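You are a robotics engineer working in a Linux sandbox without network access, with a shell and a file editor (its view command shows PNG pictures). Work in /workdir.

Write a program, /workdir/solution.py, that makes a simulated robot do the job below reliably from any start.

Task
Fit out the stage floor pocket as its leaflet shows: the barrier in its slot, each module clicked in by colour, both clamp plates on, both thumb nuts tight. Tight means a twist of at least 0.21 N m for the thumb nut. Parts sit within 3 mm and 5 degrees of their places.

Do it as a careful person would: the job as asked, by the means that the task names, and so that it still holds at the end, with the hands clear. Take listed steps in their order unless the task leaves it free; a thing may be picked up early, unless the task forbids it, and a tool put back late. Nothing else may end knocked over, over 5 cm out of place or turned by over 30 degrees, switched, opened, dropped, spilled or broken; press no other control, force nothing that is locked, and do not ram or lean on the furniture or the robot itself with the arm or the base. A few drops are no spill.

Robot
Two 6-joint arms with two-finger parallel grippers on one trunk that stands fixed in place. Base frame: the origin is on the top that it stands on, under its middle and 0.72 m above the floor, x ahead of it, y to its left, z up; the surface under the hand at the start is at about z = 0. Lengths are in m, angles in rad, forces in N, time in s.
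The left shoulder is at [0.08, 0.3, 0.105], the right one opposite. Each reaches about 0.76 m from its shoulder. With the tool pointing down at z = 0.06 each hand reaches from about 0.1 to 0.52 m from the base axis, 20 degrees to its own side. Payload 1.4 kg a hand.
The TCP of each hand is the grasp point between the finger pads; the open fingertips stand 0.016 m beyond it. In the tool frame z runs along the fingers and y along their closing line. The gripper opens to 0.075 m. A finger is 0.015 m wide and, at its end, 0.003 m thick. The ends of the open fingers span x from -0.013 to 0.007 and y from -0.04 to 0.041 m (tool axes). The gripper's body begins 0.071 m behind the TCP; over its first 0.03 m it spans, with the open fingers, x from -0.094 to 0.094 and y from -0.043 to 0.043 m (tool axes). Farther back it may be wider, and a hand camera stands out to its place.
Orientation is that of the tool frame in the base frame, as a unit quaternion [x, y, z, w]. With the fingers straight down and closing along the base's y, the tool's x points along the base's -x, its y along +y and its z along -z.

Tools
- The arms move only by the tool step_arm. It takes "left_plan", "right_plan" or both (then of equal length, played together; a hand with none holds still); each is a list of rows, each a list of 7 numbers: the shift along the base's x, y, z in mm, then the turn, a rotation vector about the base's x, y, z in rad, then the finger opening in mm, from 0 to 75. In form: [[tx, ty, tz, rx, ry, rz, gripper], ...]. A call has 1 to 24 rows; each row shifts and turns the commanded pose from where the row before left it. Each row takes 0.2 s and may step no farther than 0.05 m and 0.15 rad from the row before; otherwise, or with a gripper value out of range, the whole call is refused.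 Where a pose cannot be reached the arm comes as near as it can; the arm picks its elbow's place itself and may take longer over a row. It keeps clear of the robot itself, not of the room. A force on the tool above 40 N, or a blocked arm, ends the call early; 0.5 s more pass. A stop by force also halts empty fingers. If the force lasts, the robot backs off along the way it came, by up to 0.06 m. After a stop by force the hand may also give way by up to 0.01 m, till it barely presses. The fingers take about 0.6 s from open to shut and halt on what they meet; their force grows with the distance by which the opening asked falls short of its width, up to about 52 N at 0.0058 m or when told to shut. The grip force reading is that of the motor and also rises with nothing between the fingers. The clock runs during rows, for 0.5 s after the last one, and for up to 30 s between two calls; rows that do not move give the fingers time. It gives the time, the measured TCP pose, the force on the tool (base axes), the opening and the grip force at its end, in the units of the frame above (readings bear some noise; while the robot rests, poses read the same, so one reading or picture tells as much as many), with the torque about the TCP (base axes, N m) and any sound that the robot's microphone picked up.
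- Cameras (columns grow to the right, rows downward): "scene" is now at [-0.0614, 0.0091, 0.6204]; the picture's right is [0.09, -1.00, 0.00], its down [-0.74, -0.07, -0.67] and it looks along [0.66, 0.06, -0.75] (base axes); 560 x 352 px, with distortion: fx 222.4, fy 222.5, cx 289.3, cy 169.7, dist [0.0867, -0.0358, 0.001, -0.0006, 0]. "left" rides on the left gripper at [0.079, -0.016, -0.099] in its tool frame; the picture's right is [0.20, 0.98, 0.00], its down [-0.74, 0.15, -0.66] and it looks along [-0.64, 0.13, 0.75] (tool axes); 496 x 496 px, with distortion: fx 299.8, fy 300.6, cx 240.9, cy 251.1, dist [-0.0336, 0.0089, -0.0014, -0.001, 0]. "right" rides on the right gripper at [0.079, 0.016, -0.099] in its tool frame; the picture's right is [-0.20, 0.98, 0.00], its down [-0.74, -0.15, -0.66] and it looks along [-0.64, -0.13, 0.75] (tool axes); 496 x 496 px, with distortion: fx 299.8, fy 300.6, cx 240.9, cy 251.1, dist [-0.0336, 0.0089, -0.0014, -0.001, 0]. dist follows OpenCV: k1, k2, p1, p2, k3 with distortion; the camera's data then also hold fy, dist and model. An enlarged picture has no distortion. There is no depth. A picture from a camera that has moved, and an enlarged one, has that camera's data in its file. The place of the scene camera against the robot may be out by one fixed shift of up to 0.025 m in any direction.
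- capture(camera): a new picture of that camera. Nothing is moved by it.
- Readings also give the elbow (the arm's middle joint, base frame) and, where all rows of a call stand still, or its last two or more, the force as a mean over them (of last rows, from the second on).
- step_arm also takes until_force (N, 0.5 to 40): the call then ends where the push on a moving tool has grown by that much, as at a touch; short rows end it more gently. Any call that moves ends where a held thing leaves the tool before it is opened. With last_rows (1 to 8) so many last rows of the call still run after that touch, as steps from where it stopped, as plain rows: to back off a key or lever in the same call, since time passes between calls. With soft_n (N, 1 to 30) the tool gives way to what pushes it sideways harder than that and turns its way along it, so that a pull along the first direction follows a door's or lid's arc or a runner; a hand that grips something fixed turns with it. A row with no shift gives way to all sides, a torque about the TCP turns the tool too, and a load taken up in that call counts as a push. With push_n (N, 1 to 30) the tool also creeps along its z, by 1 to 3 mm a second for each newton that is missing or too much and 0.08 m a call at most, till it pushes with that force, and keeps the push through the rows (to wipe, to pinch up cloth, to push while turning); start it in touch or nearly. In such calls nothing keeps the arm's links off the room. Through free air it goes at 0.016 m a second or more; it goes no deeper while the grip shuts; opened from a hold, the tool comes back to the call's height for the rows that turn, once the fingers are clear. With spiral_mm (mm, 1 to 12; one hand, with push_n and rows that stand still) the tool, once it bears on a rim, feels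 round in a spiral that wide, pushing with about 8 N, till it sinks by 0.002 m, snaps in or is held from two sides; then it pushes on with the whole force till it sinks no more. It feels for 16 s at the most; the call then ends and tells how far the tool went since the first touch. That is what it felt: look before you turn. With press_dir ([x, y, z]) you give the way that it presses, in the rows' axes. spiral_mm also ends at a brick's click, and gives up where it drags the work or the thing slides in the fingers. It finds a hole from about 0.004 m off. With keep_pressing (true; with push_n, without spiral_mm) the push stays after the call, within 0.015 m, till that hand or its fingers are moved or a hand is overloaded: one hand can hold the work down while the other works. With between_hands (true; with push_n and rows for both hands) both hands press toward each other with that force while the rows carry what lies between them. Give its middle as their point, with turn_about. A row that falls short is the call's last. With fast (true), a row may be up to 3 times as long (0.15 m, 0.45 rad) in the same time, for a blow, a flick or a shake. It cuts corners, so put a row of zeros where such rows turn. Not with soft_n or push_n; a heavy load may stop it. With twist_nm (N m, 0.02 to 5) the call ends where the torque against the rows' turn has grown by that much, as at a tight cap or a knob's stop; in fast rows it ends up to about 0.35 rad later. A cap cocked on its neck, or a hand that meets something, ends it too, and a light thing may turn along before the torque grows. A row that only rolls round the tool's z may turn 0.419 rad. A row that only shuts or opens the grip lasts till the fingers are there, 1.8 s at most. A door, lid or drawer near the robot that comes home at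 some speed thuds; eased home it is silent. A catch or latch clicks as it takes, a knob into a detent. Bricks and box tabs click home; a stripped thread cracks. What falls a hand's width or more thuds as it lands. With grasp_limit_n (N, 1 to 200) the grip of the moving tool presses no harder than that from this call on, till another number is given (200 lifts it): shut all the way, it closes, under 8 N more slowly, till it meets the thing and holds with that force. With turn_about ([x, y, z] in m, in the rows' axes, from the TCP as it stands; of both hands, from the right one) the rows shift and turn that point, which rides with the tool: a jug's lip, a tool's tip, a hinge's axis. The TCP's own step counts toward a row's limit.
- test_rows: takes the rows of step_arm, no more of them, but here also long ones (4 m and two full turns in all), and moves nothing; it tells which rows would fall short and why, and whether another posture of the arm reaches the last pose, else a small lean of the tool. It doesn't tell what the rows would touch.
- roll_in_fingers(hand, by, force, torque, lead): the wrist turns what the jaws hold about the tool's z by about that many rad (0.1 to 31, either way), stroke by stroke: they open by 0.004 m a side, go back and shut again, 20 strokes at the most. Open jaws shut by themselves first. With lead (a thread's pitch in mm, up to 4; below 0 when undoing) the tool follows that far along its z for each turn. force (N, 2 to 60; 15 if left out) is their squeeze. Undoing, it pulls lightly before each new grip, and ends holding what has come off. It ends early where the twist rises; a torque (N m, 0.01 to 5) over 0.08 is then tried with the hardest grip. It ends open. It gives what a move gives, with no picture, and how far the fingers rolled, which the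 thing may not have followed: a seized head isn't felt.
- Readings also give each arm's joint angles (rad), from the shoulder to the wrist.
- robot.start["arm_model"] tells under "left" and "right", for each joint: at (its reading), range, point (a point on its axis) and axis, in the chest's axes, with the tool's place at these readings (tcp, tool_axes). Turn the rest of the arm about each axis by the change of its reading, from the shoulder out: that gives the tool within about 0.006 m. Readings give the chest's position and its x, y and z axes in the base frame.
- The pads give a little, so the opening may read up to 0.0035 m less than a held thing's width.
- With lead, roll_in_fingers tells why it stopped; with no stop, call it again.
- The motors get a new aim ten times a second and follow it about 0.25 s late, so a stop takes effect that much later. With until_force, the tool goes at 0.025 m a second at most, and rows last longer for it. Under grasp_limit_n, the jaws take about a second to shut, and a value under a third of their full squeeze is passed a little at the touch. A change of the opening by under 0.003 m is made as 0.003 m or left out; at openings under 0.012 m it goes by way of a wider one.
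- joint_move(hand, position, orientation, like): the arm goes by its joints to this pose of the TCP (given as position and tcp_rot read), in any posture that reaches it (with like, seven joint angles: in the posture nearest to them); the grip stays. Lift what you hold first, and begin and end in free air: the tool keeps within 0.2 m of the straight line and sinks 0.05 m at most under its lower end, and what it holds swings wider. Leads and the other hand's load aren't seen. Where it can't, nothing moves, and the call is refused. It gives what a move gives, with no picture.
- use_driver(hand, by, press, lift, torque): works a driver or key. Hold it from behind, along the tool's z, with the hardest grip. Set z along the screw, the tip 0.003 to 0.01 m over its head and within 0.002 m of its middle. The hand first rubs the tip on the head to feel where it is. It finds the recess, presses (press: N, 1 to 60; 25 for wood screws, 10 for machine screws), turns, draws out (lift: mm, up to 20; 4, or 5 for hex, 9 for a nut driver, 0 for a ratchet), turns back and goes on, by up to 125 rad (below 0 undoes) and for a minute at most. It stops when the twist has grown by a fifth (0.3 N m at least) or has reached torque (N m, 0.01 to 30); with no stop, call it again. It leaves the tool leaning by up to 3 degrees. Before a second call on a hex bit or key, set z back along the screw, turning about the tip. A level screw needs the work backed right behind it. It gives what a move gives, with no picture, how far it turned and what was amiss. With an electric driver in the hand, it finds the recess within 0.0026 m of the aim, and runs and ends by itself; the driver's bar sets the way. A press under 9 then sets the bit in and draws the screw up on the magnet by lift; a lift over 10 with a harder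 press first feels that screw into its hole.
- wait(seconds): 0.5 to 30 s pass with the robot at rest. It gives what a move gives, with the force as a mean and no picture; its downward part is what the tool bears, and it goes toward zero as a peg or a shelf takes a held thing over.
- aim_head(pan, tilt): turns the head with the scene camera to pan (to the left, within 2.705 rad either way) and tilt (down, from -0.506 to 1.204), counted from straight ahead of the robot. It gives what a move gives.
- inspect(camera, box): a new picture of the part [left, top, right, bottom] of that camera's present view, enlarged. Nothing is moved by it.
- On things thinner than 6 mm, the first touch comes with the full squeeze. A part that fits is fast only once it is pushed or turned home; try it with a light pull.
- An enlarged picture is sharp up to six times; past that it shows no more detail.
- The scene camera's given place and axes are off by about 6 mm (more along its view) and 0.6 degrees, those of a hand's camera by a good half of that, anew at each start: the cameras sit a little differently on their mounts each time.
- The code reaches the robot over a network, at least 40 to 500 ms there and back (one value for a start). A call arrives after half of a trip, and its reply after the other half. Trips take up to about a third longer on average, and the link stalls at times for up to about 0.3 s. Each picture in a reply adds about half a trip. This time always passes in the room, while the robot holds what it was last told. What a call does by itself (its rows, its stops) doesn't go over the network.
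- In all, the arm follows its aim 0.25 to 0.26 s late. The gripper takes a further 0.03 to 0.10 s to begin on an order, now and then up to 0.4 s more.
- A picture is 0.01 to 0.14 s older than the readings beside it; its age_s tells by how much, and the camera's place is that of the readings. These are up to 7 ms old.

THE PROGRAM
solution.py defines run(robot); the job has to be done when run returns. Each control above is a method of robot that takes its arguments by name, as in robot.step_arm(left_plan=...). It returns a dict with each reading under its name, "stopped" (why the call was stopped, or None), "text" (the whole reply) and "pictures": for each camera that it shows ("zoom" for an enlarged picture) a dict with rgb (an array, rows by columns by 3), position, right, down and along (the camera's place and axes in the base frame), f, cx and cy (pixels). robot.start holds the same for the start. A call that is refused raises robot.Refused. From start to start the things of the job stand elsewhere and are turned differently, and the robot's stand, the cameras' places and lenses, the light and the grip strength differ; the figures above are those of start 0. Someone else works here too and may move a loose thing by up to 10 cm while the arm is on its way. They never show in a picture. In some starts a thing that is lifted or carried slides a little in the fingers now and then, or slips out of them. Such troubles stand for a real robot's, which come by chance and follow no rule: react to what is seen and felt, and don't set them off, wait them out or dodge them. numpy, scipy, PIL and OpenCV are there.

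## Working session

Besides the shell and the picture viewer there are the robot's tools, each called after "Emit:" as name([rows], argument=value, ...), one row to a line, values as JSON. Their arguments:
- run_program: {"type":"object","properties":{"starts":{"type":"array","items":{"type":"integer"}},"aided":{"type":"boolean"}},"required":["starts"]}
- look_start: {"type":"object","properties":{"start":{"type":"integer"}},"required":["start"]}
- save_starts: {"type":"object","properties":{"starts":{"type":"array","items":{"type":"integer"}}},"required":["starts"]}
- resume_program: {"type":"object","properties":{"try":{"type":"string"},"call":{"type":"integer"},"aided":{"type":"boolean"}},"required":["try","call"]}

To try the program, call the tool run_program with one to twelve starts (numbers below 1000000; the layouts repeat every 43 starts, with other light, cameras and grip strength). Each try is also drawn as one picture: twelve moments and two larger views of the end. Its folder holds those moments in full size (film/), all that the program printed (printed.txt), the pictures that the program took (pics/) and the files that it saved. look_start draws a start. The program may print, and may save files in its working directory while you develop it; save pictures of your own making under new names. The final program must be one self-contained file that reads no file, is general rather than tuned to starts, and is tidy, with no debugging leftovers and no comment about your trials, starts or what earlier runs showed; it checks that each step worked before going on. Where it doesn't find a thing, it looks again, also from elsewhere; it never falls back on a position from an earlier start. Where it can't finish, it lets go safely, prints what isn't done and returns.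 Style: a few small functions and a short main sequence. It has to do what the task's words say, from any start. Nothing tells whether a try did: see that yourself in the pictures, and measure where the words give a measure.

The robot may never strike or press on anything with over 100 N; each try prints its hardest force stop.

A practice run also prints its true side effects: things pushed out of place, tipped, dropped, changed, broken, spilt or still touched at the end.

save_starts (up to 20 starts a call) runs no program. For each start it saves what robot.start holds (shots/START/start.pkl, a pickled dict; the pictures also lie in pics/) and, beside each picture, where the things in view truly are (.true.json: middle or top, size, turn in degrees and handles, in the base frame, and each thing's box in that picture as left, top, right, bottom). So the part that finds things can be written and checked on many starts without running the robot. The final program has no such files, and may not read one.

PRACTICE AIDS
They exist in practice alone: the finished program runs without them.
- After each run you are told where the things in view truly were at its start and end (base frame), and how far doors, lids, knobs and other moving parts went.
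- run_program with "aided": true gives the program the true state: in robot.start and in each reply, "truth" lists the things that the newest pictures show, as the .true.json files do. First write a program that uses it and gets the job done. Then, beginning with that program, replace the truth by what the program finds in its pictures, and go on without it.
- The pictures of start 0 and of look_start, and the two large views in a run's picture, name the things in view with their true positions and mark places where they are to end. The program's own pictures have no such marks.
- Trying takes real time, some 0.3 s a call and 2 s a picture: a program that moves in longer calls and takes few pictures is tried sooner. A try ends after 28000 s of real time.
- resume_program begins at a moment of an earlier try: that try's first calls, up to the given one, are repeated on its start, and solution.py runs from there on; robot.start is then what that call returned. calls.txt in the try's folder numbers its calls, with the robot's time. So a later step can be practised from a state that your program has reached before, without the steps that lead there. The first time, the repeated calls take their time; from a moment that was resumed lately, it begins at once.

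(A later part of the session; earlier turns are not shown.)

```bash
cd /workdir; cat src/f_find.py src/g_cell.py
```

```text
# ---------------------------------------------------------------- finding things

def sight_pocket(cell, arm, view, free=True):
    """Fit the pocket to a hand camera's picture, and so learn where that hand truly is."""
    others = cell.things(cell.pocket, *cell.fitted()) + [arm.body()]
    others += [Thing(arm.held.shape, arm.carried())] if arm.held else []
    shape, eye = Assembly([cell.pocket] + cell.fitted()), view.at[:3, 3]
    if not arm.sightings:
        rough = find_pocket(view, (0, 0), 70, np.arange(-9, 10, 3) * DEG).at
        found = seek_edges(view, shape, rough, np.r_[4, 4, 7, np.array([2.5, 2.5, 1.5]) * DEG], others)
    elif len(shown_edges(view, shape, np.eye(4), others)[0]) < 120:
        return False
    else:
        found = seek_edges(view, shape, np.eye(4), (1.2 if free else 1.6) * arm.doubt(), others, eye)
    note("pocket", arm.name, found.support, found.count, change(view.at, inv(found.at) @ view.at) * D57)  #dev
    if found.support < 0.6 or found.count < 100:
        return False
    view.at = inv(found.at) @ view.at
    if free:
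        arm.learn(view.at)
    arm.trust(view.at)
    return True


def deck_tint(view, others):
    """The colour cast of a picture, from the pocket's grey top."""
    points = np.array([(x, y, DECK) for x in (-125, -70, 70, 125) for y in (-60, -40, -10, 10, 40, 70)], float)
    pixels = view.pixels(points)
    pixels = pixels[view.within(pixels) & ~hidden(view.at[:3, 3], points, others)]
    grey = np.median(sample(view.rgb, pixels[None])[0], axis=0)
    return grey / grey.mean()


def lying_poses(shape, ways):
    """The shape's poses, over the origin, in these ways of lying."""
    for tip, lean, repeat, height in ways:
        at = pose(turn=lean * DEG * Y) @ pose(turn=tip * DEG * X) @ pose(-shape.middle)
        at = raised(at, height - carry(at, shape.corners)[:, 2].min())
        for yaw in np.arange(0, repeat, 15 if shape.radius < 50 else 3) * DEG:
            yield pose(turn=yaw * Z) @ at


def colour_votes(view, colour, blind):
    return np.where(covered(view, blind), 0, view.votes(colour)).astype(np.float32)


def detect(view, part, blind, ways, near=None, askew=False):
    """Things like that part that lie in one of these ways in the picture, the best first."""
    shape, votes = part.shape, colour_votes(view, part.colour, blind)
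    mask = cv2.morphologyEx((votes > 0).astype(np.uint8), cv2.MORPH_OPEN, np.ones((2, 2)))
    _, _, stats, centres = cv2.connectedComponentsWithStats(mask)
    poses, found = list(lying_poses(shape, ways)), []
    for (*_, width, height, area), centre in zip(stats[1:], centres[1:]):
        place = view.on_level(centre, carry(poses[0], shape.middle)[2])
        scale = view.scale(place)
        slide = min(max(width, height) / scale / 2, 150)
        away = norm(place[:2]) - 520 if near is None else norm(place[:2] - near[:2])
        if area > 0.12 * shape.area * scale ** 2 and away < 130 + slide:
            tries = [pose(view.on_level(centre, carry(at, shape.middle)[2]) * (1, 1, 0)) @ at for at in poses]
            tries = sorted((match_outline(view, votes, shape, at, slide) for at in tries), reverse=True)
            count = 40 if askew else 24 if shape.blanks else 8
            found += [refine(view, votes, shape, m.at, blind, askew) for m in tries[:count] if m.support > 0.15]
    best = []
    for match in sorted(found, reverse=True):
        if all(norm(carry(match.at, shape.middle) - carry(m.at, shape.middle)) > shape.radius for m in best):
            best.append(match)
    return best


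def looseness(shape, at, askew):
    """How far out a first guess of the pose of a lying thing may be."""
    if not askew:
        return 4, 4, 2, 0.4 * DEG, 0.4 * DEG, min(4 / shape.radius, 10 * DEG)
    turns = np.minimum(5 / norm(np.ptp(shape.corners, axis=0) / 2 * (1 - np.eye(3)), axis=1), 9 * DEG)
    return np.kron(np.eye(2), at[:3, :3]) * np.r_[5, 5, 5, turns]


def rated(view, votes, shape, fit, others):
    """The fit, with a support that sums up what edges and colour say for it."""
    usual = len(shape.edges(np.array([300, 400, 900])))
    edges = (2 * fit.support - 1) * min(fit.count / usual, 1.1)
    flaws = sum(blotches(view, fit.at @ side, others) for side in shape.blanks)
    return Match(fit.at, (edges + match_outline(view, votes, shape, fit.at, 0).support) / 2 - flaws, fit.count)


def refine(view, votes, shape, at, others, askew=False):
    """Fit a lying thing, first by its colour and then by its edges."""
    at = match_outline(view, votes, shape, at, 12).at
    reach = int(np.clip(5 * view.scale(at[:3, 3]), 4, 9))
    return rated(view, votes, shape, match_edges(view, shape, at, looseness(shape, at, askew), others, reach), others)


def has_moved(view, part, blind):
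    """Whether the place where the part is known to lie is in sight, and does not show it so."""
    pixels = view.pixels(carry(part.at, part.shape.probes))
    in_sight = view.within(pixels) & (sample(covered(view, blind).astype(np.uint8), pixels[None])[0] == 0)
    found = refine(view, colour_votes(view, part.colour, blind), part.shape, part.at, blind)
    note("moved?", part, in_sight.mean(), found.support, apart(found.at, part.at, part.shape))  #dev
    return in_sight.mean() > 0.5 and (found.support < part.certain - 0.15 or apart(found.at, part.at, part.shape) > 9)


def lookalikes(part, others):
    """Those of the things that may show the part's colour, and on which it does not lie."""
    return [thing for thing in others if thing.colour in (None, part.colour) and thing.shape is not POCKET]


def detect_askew(view, part, others, heights, near):
    """The best match for a part that has fallen on or against other things, its lowest point at such a height."""
    ways = [(*way, height) for height in heights for way in part.askew]
    found = detect(view, part, lookalikes(part, others), ways, near, askew=True)
    note("askew", part, [round(float(m.support), 2) for m in found[:4]], found[0].at if found else None)  #dev
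    return max(found, default=Match(None))


def settled(view, shape, at, things):
    """The pose moved along the line of sight, to as low as the table and these things let it be."""
    eye, lowest = view.at[:3, 3], carry(at, shape.corners)[:, 2].min()
    ray = carry(at, shape.middle) - eye
    for height in range(0, 90, 2):
        there = Thing(shape, pose(ray * (height - lowest) / ray[2]) @ at)
        if min(gap_between(there, thing, 5) for thing in things) > -2:
            if not hidden(eye, there.middle()[None], things).any():
                break
    return there.at


def levelled(part, at, surely=False):
    """The pose in which the part lies squarely on the table or on its stand, if it is nearly so."""
    up = np.round(at[2, :3]) if np.abs(at[2, :3]).max() > 0.9 else at[2, :3]
    square = turn_about(carry(at, part.shape.middle), np.cross(at[:3, :3] @ up, Z)) @ at
    lowest = carry(square, part.shape.corners)[:, 2].min()
    on_stand = up[2] == 1 and part.laid_at - lowest < (8 if part.source is None else part.laid_at / 2)
    square = raised(square, on_stand * part.laid_at - lowest)
    return square if surely or apart(at, square, part.shape) < 12 and up @ at[2, :3] > 0.985 else at


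def apart(first, second, shape):
    """How far the shape's farthest corner moves between two poses."""
    return norm(carry(first, shape.corners) - carry(second, shape.corners), axis=1).max()


def blotches(view, side, others):
    """How far the square round the origin of that frame falls short of being blank."""
    points = carry(side, np.stack(np.meshgrid(range(-12, 13, 2), range(-12, 13, 2), [0]), -1)[:, :, 0])
    pixels, flat = view.pixels(points), points.reshape(-1, 3)
    if unit(view.at[:3, 3] - side[:3, 3]) @ side[:3, 2] < 0.45 or hidden(view.at[:3, 3], flat[::6], others).any():
        return 0
    light = sample(view.rgb, pixels).max(2)
    dips = 1 - (light + 25) / (cv2.medianBlur(light, 5) + 25)
    return min(np.clip(dips - 0.1, 0, 0.2).sum() / 3, 0.4)


def find_leaflet(view, blind):
    """The leaflet's pose, from where its white sheet meets the table behind the pocket."""
    votes = colour_votes(view, "white", blind)
    tries = [match_outline(view, votes, LEAFLET, pose((0, 165, 0), yaw * DEG * Z), 220)
             for yaw in range(-30, 31, 3)]
    return max(match_outline(view, votes, LEAFLET, match.at, 40) for match in tries)
# ---------------------------------------------------------------- the workplace

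class Cell:
    """The robot and all that it knows of the table."""

    def __init__(self, robot):
        self.robot, self.pocket, self.strays = robot, Thing(POCKET, np.eye(4)), []
        self.leaflet = self.whole = self.overview = self.head_doubt = self.table = self.attempt = None
        self.base = inv(self.locate_pocket())
        self.arms = [Arm(robot, name, self.base) for name in SIDES]
        modules = [Module(WHITE_MODULE if colour == "white" else MODULE, colour)
                   for colour in sorted(sum(LABELS.values(), ()))]
        self.parts = ([Barrier(BARRIER, "red")] + modules
                      + [Nut(NUT, "purple") for _ in LABELS] + [Plate(PLATE, "dark") for _ in LABELS])

    def locate_pocket(self):
        """The pocket's pose in the robot's base frame."""
        for pan in 0, 0.6, -0.6:
            self.robot.aim_head(pan=pan, tilt=0.9)
            view = View(self.robot.capture(camera="scene")["pictures"]["scene"])
            rough = find_pocket(view, (400, 0), 450, np.arange(0, 360, 4) * DEG)
            found = seek_edges(view, POCKET, rough.at, (4, 4, 8, 0.01, 0.01, 0.03))
            if found.support > 0.6:
                return pose(found.at[:3, 3] * (1, 1, 0), turn_of(found.at)[2] * Z)
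        raise Trouble("the pocket is not to be seen")

    def fitted(self):
        return [part for part in self.parts if part.seat is not None]

    def things(self, *apart):
        """All that is known to stand on the table, apart from these and from what the hands hold."""
        apart += tuple(arm.held for arm in self.arms)
        things = [self.pocket, self.leaflet] + self.strays + [part.under for part in self.parts] + self.parts
        return [thing for thing in things if thing and thing.at is not None and thing not in apart]

    def robot_body(self):
        return self.arms[0].fixtures() + [limb for arm in self.arms for limb in arm.limbs()]

    def is_at_hand(self, at):
        """Whether that place is ahead of the robot and not far from the pocket."""
        return (inv(self.base) @ at)[0, 3] > 0 and norm(at[:2, 3]) < 600

    def other(self, arm):
        return self.arms[arm is self.arms[0]]

    def travel(self, arm, goal):
        """Take this arm to the goal; the other one is parked first, unless it holds something out."""
        other = self.other(arm)
        if goal is not PARKED:
            self.park(other)
        things = self.things() + ([] if other.is_parked() else other.limbs())
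        things += [Thing(other.held.shape, other.carried())] if other.held else []
        for _ in range(3):
            path = route(arm, goal, things)
            arm.play = np.zeros(6)
            if arm.follow(path):
                return
        raise Trouble("the arm was stopped on its way")

    def park(self, *arms):
        for arm in arms:
            if not (arm.is_parked() or arm.held):
                self.travel(arm, PARKED)

    def reluctance(self, arm, postures):
        """A cost for postures that come close to the robot itself: it is asked about them, and about one closer."""
        hand = Thing(hand_shape(arm.side, 75), arm.tool(postures[-1]))
        nearest = min(arm.fixtures(), key=lambda thing: gap_between(hand, thing, 70))
        if gap_between(hand, nearest, 70) >= 70:
            return 0
        self.park(self.other(arm))
        closer = pose(10 * unit((nearest.at[:3, 3] - hand.middle()) * (1, 1, 0)))
        margin = [arm.reach(closer @ arm.tool(q)) for q in postures[::-1]]
        refused = arm.refusals(list(np.linspace(arm.q, postures[0], 12)[1:-1]) + postures + margin, 75)
        return np.inf if set(refused) & set(range(10, 10 + len(postures))) else 8 * (max(refused, default=0) >= 10)

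    def enlarge(self, corners, tile):
        """What the head camera sees between these corners, put together from tiles of that size."""
        pixels = self.whole.pixels(corners)
        low, high = pixels.min(0).clip(0, self.whole.size), pixels.max(0).clip(0, self.whole.size)
        tile = np.minimum(np.round(self.whole.focal[0] * np.array(tile)), high - low)
        starts = [np.linspace(a, b - c, int((b - a - 8.1) / (c - 8)) + 1) for a, b, c in zip(low, high, tile)]
        boxes = [np.r_[start, start + tile].astype(int).tolist() for start in itertools.product(*starts)]
        view = View(stitch([self.robot.inspect(camera="scene", box=box)["pictures"]["zoom"] for box in boxes]))
        view.at, view.tint = self.whole.at, self.whole.tint
        held = [Thing(arm.held.shape, arm.carried()) for arm in self.arms if arm.held]
        found = seek_edges(view, Assembly([self.pocket] + self.fitted()), np.eye(4),
                           self.head_doubt, self.robot_body() + held, view.at[:3, 3])
        note("head view", len(boxes), found.support, found.count, change(view.at, inv(found.at) @ view.at) * D57)  #dev
        if found.support > 0.5:
            view.at = self.whole.at = inv(found.at) @ view.at
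            self.head_doubt = np.minimum(self.head_doubt, (1.5, 1.5, 1.5, 0.002, 0.002, 0.002))
        return view

    def close_up(self):
        """The pocket as the head camera sees it, enlarged."""
        return self.enlarge(box((-140, -85, 20), (140, 85, 100)).corners, (0.8, 0.5))

    def photograph(self, aside):
        """The table as the head camera sees it, enlarged."""
        ahead = carry(inv(self.base), (aside, -40, 0)) + 60 * X
        self.robot.aim_head(pan=float(np.arctan2(ahead[1], ahead[0])), tilt=float(np.arctan2(620, norm(ahead))))
        self.whole = View(self.robot.capture(camera="scene")["pictures"]["scene"])
        self.whole.at, self.head_doubt = self.base @ self.whole.given, (6, 6, 6, 0.009, 0.009, 0.009)
        view = self.enlarge(oblong(aside, -60, 0, 1040, 640), (0.8, 0.5))
        view.tint = self.whole.tint = self.overview.tint if self.overview else deck_tint(view, self.robot_body())
        return view

    def follow_pocket(self):
        """If the pocket has been moved since the head last turned, move the frame of all poses with it."""
        view = View(self.robot.capture(camera="scene")["pictures"]["scene"])
        view.at, shape = self.whole.at, Assembly([self.pocket] + self.fitted())
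        kept, *tries = (seek_edges(view, shape, np.eye(4), (size, size, 0.1, 1e-3, 1e-3, size / 400), self.robot_body())
                        for size in (1, 8, 25, 60))
        found = max(tries)
        note("follow", kept.support, found.support, found.at)  #dev
        if found.support > max(kept.support + 0.1, 0.7):
            back = inv(pose(found.at[:3, 3] * (1, 1, 0), turn_of(found.at)[2] * Z))
            self.base = back @ self.base
            for thing in self.things(self.pocket, *self.fitted()):
                thing.at = back @ thing.at
            for arm in self.arms:
                arm.base, arm.rough_base = back @ arm.base, back @ arm.rough_base
                arm.sightings = [(q, back @ at) for q, at in arm.sightings]

    def survey(self, aside=0):
        """Map the loose parts with the head camera; after the first time they may also have fallen over."""
        self.park(*self.arms)
        self.strays, again = [], self.overview is not None
        if again:
            self.follow_pocket()
        view = self.photograph(aside)
        blind = [self.pocket] + self.robot_body() + self.fitted()
        self.overview, self.leaflet = view, self.leaflet or Thing(LEAFLET, find_leaflet(view, blind).at)
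        blind.append(self.leaflet)
        loose = sorted((part for part in self.parts if part.seat is None), key=lambda part: part.colour not in PAINTS)
        for part in loose:
            if part.at is not None and has_moved(view, part, blind):
                part.at = None
        blind += [part for part in loose if part.at is not None]
        for _, alike in itertools.groupby([part for part in loose if part.at is None], str):
            alike = list(alike)
            found = detect(view, alike[0], blind, alike[0].ways(again))
            found = [match for match in found if match.support > alike[0].certain and self.is_at_hand(match.at)]
            for part, match in zip(alike, found):
                part.put(levelled(part, match.at, surely=True))
                note("found", part, match.support, part.at)  #dev
                blind.append(part)
        self.table = (view.votes("wood") > -0.5) | covered(view, self.robot_body() + self.things(self.leaflet))

    def look_for_fallen(self, part, seat):
        """Look in the overview for a part that has fallen into its seat, or on or against other things."""
        view, others = self.overview, self.things() + self.robot_body()
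        checkpoint(self, f"lost{STATE['n']}", part=self.parts.index(part), seat=seat, truth=STATE.get("truth"))  #dev
        seated = seek_edges(view, part.shape, raised(seat, 5), (2, 1.5 * part.relief, 6, 0.02, 0.05, 0.02), others)
        blind = lookalikes(part, others)
        score = rated(view, colour_votes(view, part.colour, blind), part.shape, seated, blind).support
        found = detect_askew(view, part, others, [30], part.fell)
        note("fallen seated", seated.support, seated.count, score, seated.at)  #dev
        if seated.support > 0.7 and score > found.support - 0.25:
            part.at = seated.at
        elif found.support > part.certain - 0.15:
            part.at = settled(view, part.shape, found.at, [Thing(WALLS, np.eye(4))] + self.fitted())
        note("fallen", part, part.at, part.at is not None and part.middle(), "true", part.at is not None and true_of(self, part))  #dev

    def search(self, part):
        """Look for a part with the hand cameras: round where it fell, and then all over the table."""
        looks = []
        if part.fell is not None:
            arm = min(self.arms, key=lambda arm: norm(arm.foot() - part.fell))
            toward = np.arctan2(*(arm.foot() - part.fell)[1::-1])
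            looks += [(arm, part.fell * (1, 1, 0) + 150 * Z, toward + swing) for swing in (0, 1.3, -1.3)]
        for swing, arm in itertools.product((-0.6, 0.3, 1.1, -1.4), self.arms):
            bearing = turn_of(self.base)[2] + swing * arm.side
            looks.append((arm, arm.foot() + carry(pose(turn=bearing * Z), (200, 0, 190)), bearing + np.pi))
        for arm, place, bearing in looks:
            with contextlib.suppress(Trouble):
                self.travel(arm, arm.reach(pointing_down(place, bearing)))
            view = arm.capture()
            sight_pocket(self, arm, view)
            others = [arm.body()] + arm.fixtures() + self.things()
            found = max(detect(view, part, others, part.ways(True)), default=Match(None))
            if found.support < part.certain and part.fell is not None:
                found = detect_askew(view, part, others, (0, 35, 65), part.fell)
            note("search", part, found.support, found.at)  #dev
            if found.support > part.certain and self.is_at_hand(found.at):
                return part.put(levelled(part, found.at))

    def find(self, name, seat):
        """The loose part of that name to take next; looks again while one of them is missing."""
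        alike = [part for part in self.parts if str(part) == name and part.seat is None]
        for look in (lambda part: self.survey(), lambda part: self.look_for_fallen(part, seat), self.search,
                     lambda part: self.survey(-250), lambda part: self.survey(250)):
            missing = [part for part in alike if part.at is None]
            if missing:
                missing[0].fell = next((part.fell for part in alike if part.fell is not None), None)
                look(missing[0])
        known = [part for part in alike if part.at is not None]
        if not known:
            raise Impasse(f"the {name} is not to be found")
        return min(known, key=lambda part: (part.lies_squarely(), norm(part.middle() - seat[:3, 3])))

    def calibrate(self, arm):
        """Find the errors of the arm's joints, from looks at the pocket out of three directions."""
        toward = np.arctan2(*arm.foot()[1::-1])
        for swing, height in (0, 150), (-1, 170), (1, 130), (-0.5, 190), (0.5, 160):
            place = carry(pose(turn=toward * Z), (50 + 60 * np.cos(swing), 60 * np.sin(swing), height))
            if len(arm.sightings) < 3:
                with contextlib.suppress(Trouble):
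                    self.travel(arm, arm.reach(pointing_down(place, toward + swing)))
                    view = arm.capture()
                    if sight_pocket(self, arm, view):
                        arm.tint = deck_tint(view, self.things(self.pocket) + [arm.body()])
        if not arm.sightings:
            raise Trouble(f"the {arm.name} hand's camera does not find the pocket")

    def free_spots(self, part, count):
        """Some places on bare table, roomy and far apart, each with the room round it."""
        places = np.array([(x, y, 0) for x in range(-540, 541, 20) for y in range(-400, 101, 20)], float)
        pixels = self.overview.pixels(places[:, None] + circle(0, 0, 0, 35, 8))
        wood = sample(self.table.astype(np.uint8), pixels) * self.overview.within(pixels)
        things = self.things(part) + self.arms[0].fixtures()
        room = np.min([thing.shape.distance(carry(inv(thing.at), places + 10 * Z)) for thing in things], axis=0)
        near = np.min([norm(places - arm.foot(), axis=1) for arm in self.arms], axis=0)
        ahead = carry(inv(self.base), places)[:, 0]
        keep = (wood.mean(1) > 0.7) & (room > 55) & (ahead > 150) & (abs(near - 320) < 160)
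        places, room, chosen = places[keep], room[keep], []
        for k in np.argsort(norm(places, axis=1) / 6 - np.minimum(room, 110)):
            if len(chosen) < count and all(norm(places[k] - places[other]) > 55 for other in chosen):
                chosen.append(k)
        return places[chosen], room[chosen]


def over_pocket(at):
    return abs(at[0, 3]) < 135 and abs(at[1, 3]) < 80
```

```bash
cd /workdir; cat src/g_plan.py src/h_hand.py
```

```text
# ---------------------------------------------------------------- choosing grips

ALOFT = 115  # how high a fallen barrier is passed from hand to hand


def extremes(tools):
    """The outermost points of the hand in these poses, by [..., axis, point]."""
    return tools[..., :3, :3] @ np.transpose(HAND_EXTREMES) + tools[..., :3, 3:]


def strain(arm, tools):
    """A cost for tool poses near the arm's own foot, near its joints' limits, or like those that gave trouble."""
    q = arm.solve(tools)
    spare = np.minimum(q - LOW, HIGH - q) / (0.3, 0.3, 0.3, 0.15, 0.3, 0.25)
    to_foot = norm((extremes(tools) - arm.foot()[:, None])[..., :2, :], axis=-2).min(-1)
    cost = (np.clip(1 - spare, 0, 1) ** 2).sum(-1) * 3 + (np.maximum(125 - to_foot, 0) / 15) ** 2
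    for tool in arm.shunned:
        cost += 5 * (norm((tools - tool) / (0.5, 0.5, 0.5, 70), axis=(-2, -1)) < 1)
    return np.where((spare > 0).all(-1), cost, np.inf)


def grip_costs(cell, part, places, holds, lift):
    """What speaks against holding the part so at these places, by [arm, place, hold]; obstacles apart."""
    tools = places[:, None] @ holds
    over = tools + lift * np.outer((0, 0, 1, 0), (0, 0, 0, 1))
    cost = np.array([np.maximum(strain(arm, tools), strain(arm, over)) for arm in cell.arms])
    from_above = (tools[..., 2, 2] < -0.6) & (extremes(tools)[..., 2, :].min(-1) > 5)
    cost += np.where(from_above, 2 * (1 + tools[..., 2, 2]), np.inf)
    return cost + abs(holds[:, 0, 3]) / 15 * isinstance(part, Plate)


def passing_costs(cell, part, places, holds, giver):
    """As grip_costs, where that arm holds the part out from the side and the other takes its other end."""
    tools, cost = places[:, None] @ holds, grip_costs(cell, part, places, holds, 40)
    cost[cell.arms.index(giver)] = np.where(abs(tools[..., 2, 2]) < 0.4, strain(giver, tools), np.inf)
    leftward = (tools - places[:, None])[..., :3, 3] @ cell.base[:3, 1]
    return cost + np.where([leftward > 25, leftward < -25], 3 - abs(leftward) / 30, np.inf)


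def obstacles(cell, part, place):
    """What a hand must keep clear of while it holds the part there."""
    return cell.things(part, cell.pocket) + [Thing(STUDS, np.eye(4)) if over_pocket(place) else cell.pocket]


def obstacle_cost(cell, arm, part, place, hold):
    """What the things round that place, and the robot itself, have against holding the part so."""
    others, gap = obstacles(cell, part, place), min(part.width(hold) + 12, 75)
    postures = [arm.reach(raised(place, height) @ hold) for height in (30, 0)]
    spare = min(clearance(arm, q, others, gap, 20) for q in postures)
    if place is not part.at and not over_pocket(place):
        spare = min([spare] + [gap_between(Thing(part.shape, place), thing) - 15 for thing in others + arm.fixtures()])
    needed = -4 if place is part.at and part.fell is not None else 2.5
    if spare < needed or clearance(arm, postures[1], [cell.pocket], gap, 5) < -2:
        return np.inf
    return cell.reluctance(arm, postures) + (20 / spare - 1 if spare > 2.5 else 17 - 4 * spare)


def relay_places(cell, part):
    """Poses on bare table in which the part may be laid down for another grip, and what each costs."""
    sides, upward = sorted(part.sides, key=lambda up: -up @ part.at[2, :3]), part.at[2, 2]
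    if not isinstance(part, Barrier):
        sides = sides if upward < -0.5 else sides[:int(upward < 0.9)]
    ways = [] if isinstance(part, Barrier) and upward < 0.9 else [np.eye(4)]
    ways += [pose(turn=np.pi / 2 * np.cross(up, Z)) for up in sides]
    turns = [pose(turn=yaw * DEG * Z) @ way @ pose(-part.shape.middle) for way in ways for yaw in range(0, 360, 30)]
    turns = np.array([raised(at, -carry(at, part.shape.corners)[:, 2].min()) for at in turns])
    spots, room = cell.free_spots(part, 48 // len(ways))
    places = np.reshape([pose(spot) @ turns for spot in spots], (-1, 4, 4))
    return places, np.repeat(30 / room + norm(spots, axis=1) / 500, len(turns))


def cheapest_moves(cost, seats):
    """The cheapest chain of moves (side, hold, from, to) from place 0 to one of the next so many places."""
    left = np.full(cost.shape[1], np.inf)
    left[1:1 + seats] = 0
    onward = []
    for _ in range(4):
        onward.append(cost + left[:, None])
        left = np.minimum(left, 8 + (cost + onward[-1].min(1, keepdims=True)).min((0, 2)))
    moves, place, total = [], 0, left[0]
    while np.isfinite(left[place]) and left[place] > 0:
        after = onward.pop()
        side, hold = np.unravel_index((cost[:, place] + after.min(1)).argmin(), after[:, 0].shape)
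        moves.append((side, hold, place, after[side, :, hold].argmin()))
        place = moves[-1][3]
    return moves, total


def free_moves(cost, seats, obstacle, checked):
    """As cheapest_moves, with the obstacles reckoned in wherever they come to matter."""
    best = [], np.inf
    for count in range(400):
        moves, total = cheapest_moves(cost, seats)
        if total >= best[1] - 0.5 - count / 20:
            break
        for end in {(side, place, hold) for side, hold, *ends in moves for place in ends} - checked:
            extra = obstacle(*end)
            cost[end] += extra
            total += extra
            checked.add(end)
        best = (moves, total) if total < best[1] else best
    return best


def taking_costs(cell, part, holds):
    """What taking the part costs by [arm, hold], and the tool's poses; these are skewed where reach is short."""
    for arm in cell.arms:
        if arm.held is part:
            cost = passing_costs(cell, part, part.at[None], holds, arm)[:, 0]
            cost[cell.arms.index(arm)] = np.inf
            return cost, np.array([holds, holds])
    skews = np.array([0, 5, -5, 10, -10, 15, -15])
    skewed = np.array([holds @ turn_about(12 * Z, skew * DEG * X) for skew in skews])
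    cost = np.hstack([grip_costs(cell, part, part.at[None], some, 10) for some in skewed]) + abs(skews)[:, None] / 1.5
    return cost.min(1), skewed[cost.argmin(1), np.arange(len(holds))]


Move = collections.namedtuple("Move", "arm taking hold place")


def plan_move(cell, part, seats):
    """The first move on the best way to one of the seats, regrips allowed for."""
    holds, places, checked = np.array(part.grips + part.shifts), [part.at] + seats, set()
    taking, takes = taking_costs(cell, part, holds)
    fitting = grip_costs(cell, part, np.array(seats), holds, part.lift) + 15 * (1 + holds[:, 2, 2])
    fitting[:, :, len(part.grips):] = np.inf

    def obstacle(side, place, hold):
        return obstacle_cost(cell, cell.arms[side], part, places[place], holds[hold] if place else takes[side, hold])

    cost = np.hstack([taking[:, None], fitting])
    moves, total = free_moves(cost, len(seats), obstacle, checked)
    if total > part.worth_a_relay:
        relays, price = relay_places(cell, part)
        more = [grip_costs(cell, part, relays[k:k + 96], holds, 20) + price[k:k + 96, None]
                for k in range(0, len(relays), 96)]
        places += list(relays)
        if isinstance(part, Barrier):
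            aloft = [cell.base @ pose((x, y, ALOFT), yaw * DEG * Z) for x in (200, 240, 280, 320)
                     for y in range(-160, 161, 40) for yaw in either_way(50, 70, 90, 110, 130)]
            more += [passing_costs(cell, part, np.array(aloft), holds, giver) for giver in cell.arms]
            places += 2 * aloft
        moves = free_moves(np.hstack([cost] + more), len(seats), obstacle, checked)[0] or moves
    if not moves:
        raise Trouble(f"no grip gets the {part} to its seat")
    note("plan", part, len(checked), " ".join(f"{m[0]}:{m[1]}" for m in moves), places[moves[0][3]])  #dev
    side, hold, _, place = moves[0]
    return Move(cell.arms[side], takes[side, hold], holds[hold], places[place])
# ---------------------------------------------------------------- taking and laying down

def look_at(view, part, others):
    """The best match for a loose part in a hand camera's picture, near where it is thought to be."""
    square, shape = part.lies_squarely(), part.shape
    askew, blind = not square and part.relief == 1, others if square else lookalikes(part, others)
    votes = colour_votes(view, part.colour, blind)
    tracked = seek_edges(view, shape, part.at, looseness(shape, part.at, askew), others)
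    plain, rivals = tracked.support > 0.72 and tracked.count > 50, []
    if plain:
        found = rated(view, votes, shape, tracked, blind)
    else:
        found = refine(view, votes, shape, match_outline(view, votes, shape, part.at, 20).at, blind, askew)
    if square and (found.support < 0.6 or shape.blanks):
        rivals += detect(view, part, others, part.ways(True), part.middle())
    if part.fell is not None and max([found] + rivals).support < 0.55:
        heights = {max(part.heights().min() + rise, 0) for rise in (-20, 0, 20)}
        rivals.append(detect_askew(view, part, others, heights, part.middle()))
    note("look", tracked.support, tracked.count, found.support, [round(float(m.support), 2) for m in rivals])  #dev
    found.support = max(found.support, 0.5 * plain)
    return max([found] + [rival for rival in rivals if rival.support > found.support + 0.1])


def spot(cell, arm, part):
    """Find the loose part with the hand camera, and place the hand by it."""
    view, square = arm.capture(), part.lies_squarely()
    sight_pocket(cell, arm, view)
    others = cell.things(part, part.under)
    if square and hidden(view.at[:3, 3], carry(part.at, part.shape.probes), others).mean() > 0.6:
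        return
    others += [arm.body(), cell.other(arm).body()]
    found = look_at(view, part, others)
    if found.support < 0.35:
        part.at = None
        raise Trouble(f"the {part} is not where it was seen")
    doubt = 4, 4, 4 * part.relief, 0.8 * DEG, 0.8 * DEG * part.relief, 4 / part.shape.radius
    fit = match_edges(view, part.shape, found.at, np.kron(np.eye(2), heading(found.at)) * doubt, others, 4)
    note("spot", part, found.support, fit.support, fit.count, change(part.at, fit.at) * D57, fit.at)  #dev
    at = levelled(part, fit.at, surely=square and part.fell is None)
    shift = part.middle() - carry(at, part.shape.middle)
    part.put(pose(shift * (1, 1, 0)) @ at if square and norm(shift) < 15 else at)
    arm.trust(part.at @ inv(fit.at) @ view.at)


def heading(at):
    """Level axes with x the way that this pose's x points."""
    return pose(turn=np.arctan2(at[1, 0], at[0, 0]) * Z)[:3, :3]


def check_grasp(arm, view, firmness=0.2):
    """Find in the picture how the part lies between the fingers, and whether it has slid."""
    part, tool, others = arm.held, arm.tool(), [arm.body()]
    axes = np.kron(np.eye(2), tool[:3, :3]) * (1, 1, part.relief, 1, part.relief, 1)
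    kept = match_edges(view, part.shape, arm.carried(), firmness * axes * (1, 0.5, 1, 0.005, 0.01, 0.005),
                       others, 3, pivot=tool[:3, 3])
    slid = seek_wider(view, part.shape, arm.carried(), axes * (3, 0.8, 3, 0.012, 0.06, 0.012), others, tool[:3, 3])
    note("grasp", part, kept.support, slid.support, kept.count, arm.gap, change(arm.grasp, inv(tool) @ kept.at) * D57, change(arm.grasp, inv(tool) @ slid.at) * D57)  #dev
    if slid.support > max(kept.support + 0.1, 0.45):
        arm.grasp = inv(tool) @ slid.at
    elif firmness >= 1 and kept.support > 0.4:
        arm.grasp = inv(tool) @ kept.at


def approach(cell, part, seats):
    """Bring an open hand round the part, by a grip that leads toward one of the seats."""
    for _ in range(4):
        move, planned = plan_move(cell, part, seats), part.at
        arm, taking = move.arm, move.taking
        cell.attempt = arm, part.at @ taking
        arm.opening = min(part.width(taking) + 24, 75)
        cell.travel(arm, arm.reach(raised(part.at @ taking, 60)))
        spot(cell, arm, part)
        if apart(planned, part.at, part.shape) < 10:
            arm.opening = widest_opening(cell, arm, part, taking)
            arm.go(raised(part.at @ taking, 25))
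            spot(cell, arm, part)
            if apart(planned, part.at, part.shape) < 12:
                arm.go(part.at @ taking)
                return move
    raise Trouble(f"the {part} does not stay where it is seen")


def widest_opening(cell, arm, part, hold):
    """How wide the fingers can be round the part without coming near its neighbours."""
    q, others = arm.solve(part.at @ hold), obstacles(cell, part, part.at)
    gaps = [min(part.width(hold) + margin, 75) for margin in (24, 18, 12)]
    return max(gaps, key=lambda gap: clearance(arm, q, others, gap, 5))


def shut_on(arm, part, tool, hold):
    """Close the fingers, which should stand at that pose, on the part; on a thin one they go down to the table."""
    thin = part.heights().max() - carry(tool, 16 * Z)[2] < 6.5
    note("at grip", change(tool, arm.tool()) * D57, thin)  #dev
    if thin or change(tool, arm.tool())[2] > 2:
        arm.go(raised(tool, -3 if thin else -1), step=3)
    if change(tool, arm.tool())[2] > 10:
        raise Trouble(f"something is in the way of the {part}")
    arm.open(0)
    note("closed", arm.gap, part.width(hold), arm.reply[arm.name + "_finger_force"], change(tool, arm.tool()) * D57)  #dev
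    if arm.gap < 0.6 or abs(arm.gap + 1.5 - part.width(hold)) > 4:
        raise Trouble(f"the fingers missed the {part}")
    arm.take(part, hold[:3, 1])


def pick(cell, part, seats):
    """Take the part up, from where it lies or from the other hand; gives the arm and the part's next place."""
    arm, taking, hold, place = approach(cell, part, seats)
    shut_on(arm, part, part.at @ taking, hold)
    giver, part.source = cell.other(arm), part.at
    if giver.held:
        giver.held = None
        giver.open(giver.gap + 20)
        giver.go(giver.tool() @ pose(-50 * Z))
    for other in cell.parts:
        other.fell = None if other.at is not None else other.fell
    if not arm.bring(raised(arm.carried(), 45)):
        raise Trouble(f"the {part} does not come up")
    check_grasp(arm, arm.capture(), 1)
    return arm, place


def let_go(arm, margin=16):
    """Open the fingers and lift them clear."""
    arm.relax()
    if arm.held:
        arm.held.at, arm.held = levelled(arm.held, arm.carried()), None
    arm.open(arm.gap + margin)
    arm.go(raised(arm.tool(), 45))


def hold_out(cell, arm, place):
    cell.travel(arm, arm.reach(place @ inv(arm.grasp)))
    check_grasp(arm, arm.capture())
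    arm.held.at = arm.carried()


def lay_down(cell, arm, place):
    part = arm.held
    cell.travel(arm, arm.reach(raised(place, 25) @ inv(arm.grasp)))
    check_grasp(arm, arm.capture())
    arm.bring(raised(place, 8), raised(place, -6), step=3, push=-2 * Z)
    note("laid", change(place, arm.carried()) * D57)  #dev
    if change(place, arm.carried())[2] > 8:
        cell.strays.append(Thing(part.shape, place))
        raise Trouble(f"there is no room for the {part} on the table")
    let_go(arm, 22)


def put_aside(cell, arm):
    """Lay what the hand holds on bare table, as it is gripped; or back where it was taken from."""
    part, hold = arm.held, inv(arm.grasp)
    arm.relax()
    arm.bring(raised(arm.carried(), np.clip(130 - arm.tool()[2, 3], 0, 50)))
    part.at = arm.carried()
    places, price = relay_places(cell, part)
    cost = grip_costs(cell, part, places, hold[None], 20)[cell.arms.index(arm), :, 0] + price
    roomy = (places[k] for k in np.argsort(cost)[:np.isfinite(cost).sum()]
             if obstacle_cost(cell, arm, part, places[k], hold) < 4)
    usable = part.source[2, 3] < 40 and not over_pocket(part.source) and not cell.strays
    place = part.source if usable else next(roomy, None)
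    if place is None:
        raise Trouble(f"there is no room for the {part} on the table")
    lay_down(cell, arm, place)


def recover(cell):
    """After trouble: lift an empty hand out of the work, and lay down what a hand still holds."""
    for arm in sorted(cell.arms, key=lambda arm: arm.held is not None):
        for _ in range(3):
            with contextlib.suppress(Trouble):
                if arm.held:
                    put_aside(cell, arm)
        with contextlib.suppress(Trouble):
            if arm.held:
                arm.bring(raised(arm.carried(), -Thing(arm.held.shape, arm.carried()).heights().min()), until_force=15)
        with contextlib.suppress(Trouble):
            if not arm.is_parked() and (arm.held or arm.tool()[2, 3] < 150):
                let_go(arm, 10)
```

```bash
cd /workdir; cat src/i_fit.py src/j_main.py; cat dev/drops.py; ls dev
```

```text
# ---------------------------------------------------------------- fitting

TWIST = 0.45  # N m on the thumb nuts, about twice what counts as tight
CREEP = 1.2  # how far the hand creeps toward its arm's foot as it sinks the last bit
THREAD = 2200  # degrees from the start of a stud's thread down to the plate


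def sight(cell, arm, free=True):
    """Look how the held part stands to the pocket; free tells that it touches nothing."""
    view, part = arm.capture(), arm.held
    seen = sight_pocket(cell, arm, view, free)
    if free:
        check_grasp(arm, view)
    if part.relief < 1:
        found = seek_wider(cell.close_up(), part.shape, arm.carried(), (3, 0.05, 4, 0.001, 0.04, 0.0005),
                           cell.things() + cell.robot_body(), arm.tool()[:3, 3])
        note("from head", found.support, found.count, change(arm.carried(), found.at) * D57)  #dev
        if found.support > 0.5:
            arm.grasp = inv(arm.tool()) @ found.at
    part.at = arm.carried()  #dev
    note("sight", arm.carried(), "true", true_of(cell, part))  #dev
    return seen


def hover(cell, arm, mouth):
    """Bring the held part just above that pose."""
    cell.travel(arm, arm.reach(raised(mouth, 25) @ inv(arm.grasp)))
    if not sight(cell, arm):
        raise Trouble("the pocket is not where it was seen")
    q = arm.solve(mouth @ inv(arm.grasp))
    if (q < LOW - 0.1).any() or (q > HIGH + 0.025).any():
        raise Trouble(f"the {arm.held} lies too far askew in the fingers")
    arm.bring(raised(mouth, 9))
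    sight(cell, arm)


def feel_in(cell, arm, mouth, across=X + Y, depth=8):
    """Sink the held part below the pose in which it meets the rim; if it rests on that, nudge it or land it anew."""
    tip, allowance = arm.held.tip, CREEP * unit(mouth[:3, 3] - arm.foot()) * across
    hover(cell, arm, mouth)
    for count in range(7):
        aim = np.clip(0.5 * (count - 1), 0, 1.6) * np.array([np.sin(2.4 * count), np.cos(2.4 * count), 0]) * across
        arm.bring(*(pose(aim + allowance + height * Z) @ mouth for height in (6, -depth)), step=3, push=-2 * Z)
        for nudges in range(3):
            sight(cell, arm, free=False)
            miss = carry(arm.carried(), tip) - carry(mouth, tip)
            note("putt", count, nudges, miss, aim, allowance)  #dev
            if miss[2] < -depth / 2 and norm(miss * across) < 4.5:
                return
            if nudges == 0:
                allowance = np.clip(allowance + (aim - miss) * across / 2, -2, 2)
            if nudges == 2 or norm(miss * across) > 7 or abs(miss[2]) > 4:
                break
            wanted = unit((aim - miss) * across)
            arm.bring(pose(aim + 1.5 * wanted + (min(miss[2], 0) - 2) * Z) @ mouth, step=0.8,
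                      push=(3.2 + nudges) * wanted - 2.5 * Z)
            arm.bring(raised(arm.carried(), 1 - depth), step=3, push=-3.5 * Z)
        back_out(arm, mouth[2, 3] + 10)
        sight(cell, arm)
    raise Jam(f"the {arm.held} does not go in")


def is_seated(cell, view, part, seat):
    """Whether the picture shows the part within a few millimetres of its seat."""
    others = cell.things(part) + cell.robot_body()
    tries = [seek_edges(view, part.shape, seat, doubt, others)
             for doubt in ((0.7, 0.7, 0.5, 0.002, 0.002, 0.004), (1.5, 1.5 * part.relief, 5, 0.01, 0.03, 0.005))]
    found = tries[int(tries[1].support > tries[0].support + 0.08)]
    note("seated", part, tries[0].support, tries[1].support, found.count, change(seat, found.at) * D57, apart(seat, found.at, part.shape))  #dev
    return found.support > 0.5 and apart(seat, found.at, part.shape) < 4


def fit_barrier(cell, arm, seat):
    """One corner into the slot, along to its end, and then the rest of the edge."""
    part, rim = arm.held, DECK - FLOOR
    along = np.sign((seat @ inv(arm.grasp))[0, 3]) * X
    corner = 100 * along + FLOOR * Z
    part.tip = carry(inv(seat), corner)
    tilted = turn_about(corner, 6 * DEG * np.cross(Z, along)) @ seat
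    for _ in range(3):
        with contextlib.suppress(Jam):
            feel_in(cell, arm, pose(rim * Z - 9 * along) @ tilted, Y)
            arm.bring(pose(along + (rim - 8) * Z) @ tilted, step=2, push=4 * along - Z)
            arm.bring(raised(seat, rim - 8), step=2, push=3 * along - 3 * Z)
            arm.bring(raised(seat, -2), step=3, push=-6 * Z)
            sight(cell, arm, free=False)
            if apart(seat, arm.carried(), part.shape) < 8:
                break
        back_out(arm, seat[2, 3] + rim + 20)
    else:
        raise Trouble(f"the {part} does not go in")
    let_go(arm, 14)
    return is_seated(cell, cell.close_up(), part, seat)


def back_out(arm, height):
    arm.relax()
    arm.bring(raised(arm.carried(), max(height - arm.carried()[2, 3], 5)), step=4)


def click(arm, tool):
    """Press ever harder toward that pose of the tool, until a click is heard."""
    for force in 12, 19, 26, 33:
        if "snap" not in arm.heard:
            arm.go(tool, step=1, push=-force * Z, rests=2)
            note("pressed", force, arm.force, change(tool, arm.tool()) * D57)  #dev
    arm.relax()
    return "snap" in arm.heard


def fit_module(cell, arm, seat):
    """Into its socket and home with the grip; failing that, home with the fingertips."""
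    part, arm.heard = arm.held, ""
    feel_in(cell, arm, raised(seat, DECK - FLOOR))
    arm.bring(raised(seat, 2), step=3, push=-4 * Z)
    tool = seat @ inv(arm.grasp)
    clicked = click(arm, raised(tool, -1))
    let_go(arm, 10)
    if not clicked:
        tool = pose(carry(seat, 46 * Z) - carry(tool, 16 * Z)) @ tool
        arm.open(0)
        arm.go(raised(tool, 18))
        sight_pocket(cell, arm, arm.capture())
        arm.go(raised(tool, 2), step=3)
        clicked = click(arm, raised(tool, -1))
        arm.go(raised(tool, 45))
        arm.open(75)
    return clicked or seen_seated(cell, arm, part, seat)


def seen_seated(cell, arm, part, seat):
    view = arm.capture()
    sight_pocket(cell, arm, view)
    return is_seated(cell, view, part, seat)


def fit_plate(cell, arm, seat):
    """Over the stud, then swivelled until its holes drop over the modules."""
    part, swivel = arm.held, 0
    feel_in(cell, arm, raised(seat, STUD_TOP - SHOULDER))
    for count in range(8):
        aim = turn_about(seat[:3, 3], swivel * Z) @ seat
        arm.bring(raised(aim, 9), raised(aim, -2), step=2.5, push=-3 * Z)
        sight(cell, arm, free=False)
        miss = change(seat, arm.carried())
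        if miss[2] < 4.5:
            let_go(arm, 10)
            return seen_seated(cell, arm, part, seat)
        swivel = -np.sign(miss[5]) * (1 + 0.3 * count) * DEG
    raise Trouble(f"the {part} does not drop over the modules")


def fit_nut(cell, arm, seat):
    """Onto the stud, then round and round until it is tight."""
    nut = arm.held
    feel_in(cell, arm, raised(seat, STUD_TOP - seat[2, 3]))
    arm.bring(raised(seat, 6), step=3, push=-3 * Z)
    let_go(arm, 18)
    nut.at, turned = raised(seat, 8), 0
    checkpoint(cell, "onstud")  #dev
    for _ in range(4):
        with contextlib.suppress(Trouble):
            arm, stroke = plan_stroke(cell, nut)
            for angle, tight in screw(cell, arm, nut, stroke):
                turned += angle
                if tight or turned > 2 * THREAD:
                    break
            note("screwed", turned, tight)  #dev
            let_go(arm, 18)
            if tight and turned > 0.7 * THREAD:
                return True
        recover(cell)
        if nut.at is None or turned > 2 * THREAD:
            return False
    raise Impasse(f"the {nut} jams on its stud")


def plan_stroke(cell, nut):
    """The arm that can best turn the nut, and its tool's poses through one stroke."""
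    others, level = obstacles(cell, nut, nut.at), nut.at @ pose(-nut.at[2, 3] * Z)
    strokes = [(arm, abs(pitch) / 5 + 900 / sweep + 2 * arm.is_parked(),
                np.array([level @ grip((0, 0, 75.5), first - angle, pitch) for angle in np.arange(0, sweep + 1, 7.5)]))
               for arm in cell.arms for sweep in (180, 120, 60) for first in range(0, 360, 60)
               for pitch in either_way(0, 8, 16, 24, 32)]
    costs = [cost + strain(arm, stroke).max() for arm, cost, stroke in strokes]
    for k in np.argsort(costs)[:np.isfinite(costs).sum()]:
        arm, _, stroke = strokes[k]
        if all(clearance(arm, arm.solve(tool), others, 48, 5) > 2 for tool in stroke[::2]):
            note("stroke", arm.name, costs[k], len(stroke), stroke[0][2, 2])  #dev
            return arm, stroke
    raise Trouble(f"no hand can turn the {nut}")


def screw(cell, arm, nut, stroke):
    """Turn the nut stroke by stroke; yields for each how far it went, and whether the nut now holds the twist."""
    arm.opening, stalled = 48, False
    cell.travel(arm, arm.reach(raised(stroke[0], 30)))
    sight_pocket(cell, arm, arm.capture())
    for count in itertools.count():
        arm.settle(stroke[0])
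        arm.relax()
        arm.open(0)
        if abs(arm.gap - 29) > 4:
            nut.lose(nut.middle())
            raise Trouble(f"the {nut} is not on its stud")
        start = arm.tool()
        free = arm.go(*stroke[1:], step=30, rests=0, twist_nm=TWIST, push=-3 * Z * (count % 6 == 0))
        angle = (10 - change(start, arm.tool())[5] / DEG) % 360 - 10
        twisted = "torque grew" in str(arm.reply["stopped"])
        note("turn", count, angle, twisted, arm.gap, (change(stroke[0], start) * D57)[[0, 1, 2, 5]].round(1), (change(stroke[-1], arm.tool()) * D57)[:3].round(1), arm.moment[2], arm.force.round())  #dev
        nut.at = turn_about(nut.at[:3, 3], -angle * DEG * Z) @ raised(nut.at, -min(angle / 288, nut.at[2, 3] - 67))
        yield angle, stalled and twisted and angle < 20
        stalled = twisted
        arm.relax()
        arm.open(48)
        arm.go(*stroke[max(int(angle / 7.5), 1) - 1::-1], step=30, rests=0)
        if not (free or twisted):
            raise Trouble("the arm was stopped in its stroke")
# ---------------------------------------------------------------- the job

STEPS = ([("red barrier", (0, 0, FLOOR), fit_barrier)]
         + [(f"{colour} module", (x, y, FLOOR), fit_module) for y in LABELS for x, colour in zip(COLUMNS, LABELS[y])]
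         + [("dark plate", (0, y, SHOULDER), fit_plate) for y in LABELS]
         + [("purple nut", (0, y, SHOULDER + 7), fit_nut) for y in LABELS])


def advance(cell, name, place, fit):
    """Take the part to its seat and fit it, or else to where it gets another grip; tells whether it is fitted."""
    part = cell.find(name, pose(place))
    arm, goal = pick(cell, part, [pose(place, 2 * np.pi * k / part.turns * Z) for k in range(part.turns)])
    cell.attempt = arm, goal @ inv(arm.grasp)
    if goal[2, 3] > STUD_TOP:
        hold_out(cell, arm, goal)
    elif not over_pocket(goal):
        lay_down(cell, arm, goal)
    elif fit(cell, arm, goal):
        part.at = part.seat = goal
        note("DONE", part, true_of(cell, part))  #dev
    else:
        part.lose(carry(goal, part.shape.middle))
        raise Trouble(f"the {name} is not in its seat")
    return part.seat is not None


def install(cell, name, place, fit):
    """Carry out one step of the leaflet; after trouble begin anew, by another grip if there is one."""
    troubles = 0
    for arm in cell.arms:
        arm.shunned = []
    for _ in range(32):
        cell.attempt = None
        try:
            if advance(cell, name, place, fit):
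                return
        except Trouble as trouble:
            note("TROUBLE", trouble)  #dev
            print(f"Trying again: {trouble}.")
            if cell.attempt:
                cell.attempt[0].shunned.append(cell.attempt[1])
            recover(cell)
            troubles += 1
            if troubles > STATE.get("patience", 8): break  #dev
            if troubles % 3 == 2:
                with contextlib.suppress(Trouble):
                    cell.survey()
    raise Impasse(f"the {name} could not be fitted")


def run(robot):
    cell, left = None, list(STEPS)
    try:
        cell = Cell(robot)
        for arm in cell.arms:
            arm.find_mount()
        cell.survey()
        for arm in cell.arms:
            cell.calibrate(arm)
        for part in cell.parts:
            if part.at is None:
                cell.search(part)
        while left:
            checkpoint(cell, str(len(STEPS) - len(left)))  #dev
            install(cell, *left[0])
            del left[0]
        print("The pocket is fitted out.")
    except (Trouble, Impasse, robot.Refused) as trouble:
        print(f"Stopped: {trouble}. Not fitted: {', '.join(name for name, *_ in left)}.")
    if cell:
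        with contextlib.suppress(Trouble, robot.Refused):
            recover(cell)
            cell.park(*cell.arms)
# dev: deliberate drops, and go on after an impasse
DROP = {'rows': None, 'rng': None, 'done': set(), 'step': 0}
CHANCE = {'Barrier': 0.5, 'Module': 0.08, 'Plate': 0.3, 'Nut': 0.3}
STATE['patience'] = 6
_getattr = Counted.__getattr__
def _with_drop(self, name):
    call = _getattr(self, name)
    if name != 'step_arm': return call
    def step(**kw):
        arm = DROP.get('arm'); key = arm and arm.name + '_plan'
        if DROP['rows'] is None or key not in kw or not arm.held: return call(**kw)
        rows = kw[key]
        if DROP['rows'] >= min(len(rows), 19): DROP['rows'] = max(DROP['rows'] - len(rows), 0); return call(**kw)
        n, DROP['rows'] = DROP['rows'], None
        wide = min(arm.gap + 12, 75)
        loose = [r[:6] + [wide] for r in (rows[n:n + 2] + [[0.0] * 7] * 3)[:3]]
        r = call(**dict(kw, **{key: rows[:n] + loose + [[0.0] * 7] * 2}))
        r['stopped'] = 'dev drop'; r['text'] += '\nheld thing left (dev)'
        note('DROP', arm.held, arm.carried())
        return r
    return step
Counted.__getattr__ = _with_drop
_shut_on = shut_on
def shut_on(arm, part, tool, hold):
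    DROP['rows'] = None
    _shut_on(arm, part, tool, hold)
    rng = DROP['rng'] = DROP['rng'] or np.random.default_rng(int(abs(arm.tool()[0, 3]) * 1000))
    if DROP['step'] not in DROP['done'] and rng.random() < CHANCE[type(part).__name__]:
        DROP['done'].add(DROP['step']); DROP['rows'], DROP['arm'] = int(rng.integers(4, 34)), arm
_install = install
def install(cell, name, place, fit):
    DROP['step'] += 1
    try: _install(cell, name, place, fit)
    except Impasse as e:
        note('IMPASSE', e); print('IMPASSE', e)
    except Exception:
        note('CRASH', traceback.format_exc()[-1200:]); print('CRASH', name)
        for arm in cell.arms: arm.held = arm.held
        recover(cell)
calls.sh
colours.pkl
core0.py
data.py
drops.py
ed.py
fric.py
hooks.py
kin0.py
lg.py
lib.py
lint.py
n1.py
n2.py
pm.py
putts.py
r.py
rect.py
resume.sh
show.sh
slips.py
survey.py
t1.py
t10.py
t11.py
t12.py
t13.py
t14.py
t15.py
t16.py
t17.py
t18.py
t19.py
t2.py
t20.py
t21.py
t22.py
t23.py
t24.py
t25.py
t26.py
t27.py
t3.py
t30.py
t31.py
t32.py
t33.py
t34.py
t4.py
t5.py
t6.py
t7.py
t8.py
t9.py
x1.py
x2.py
x3.py
x4.py
```

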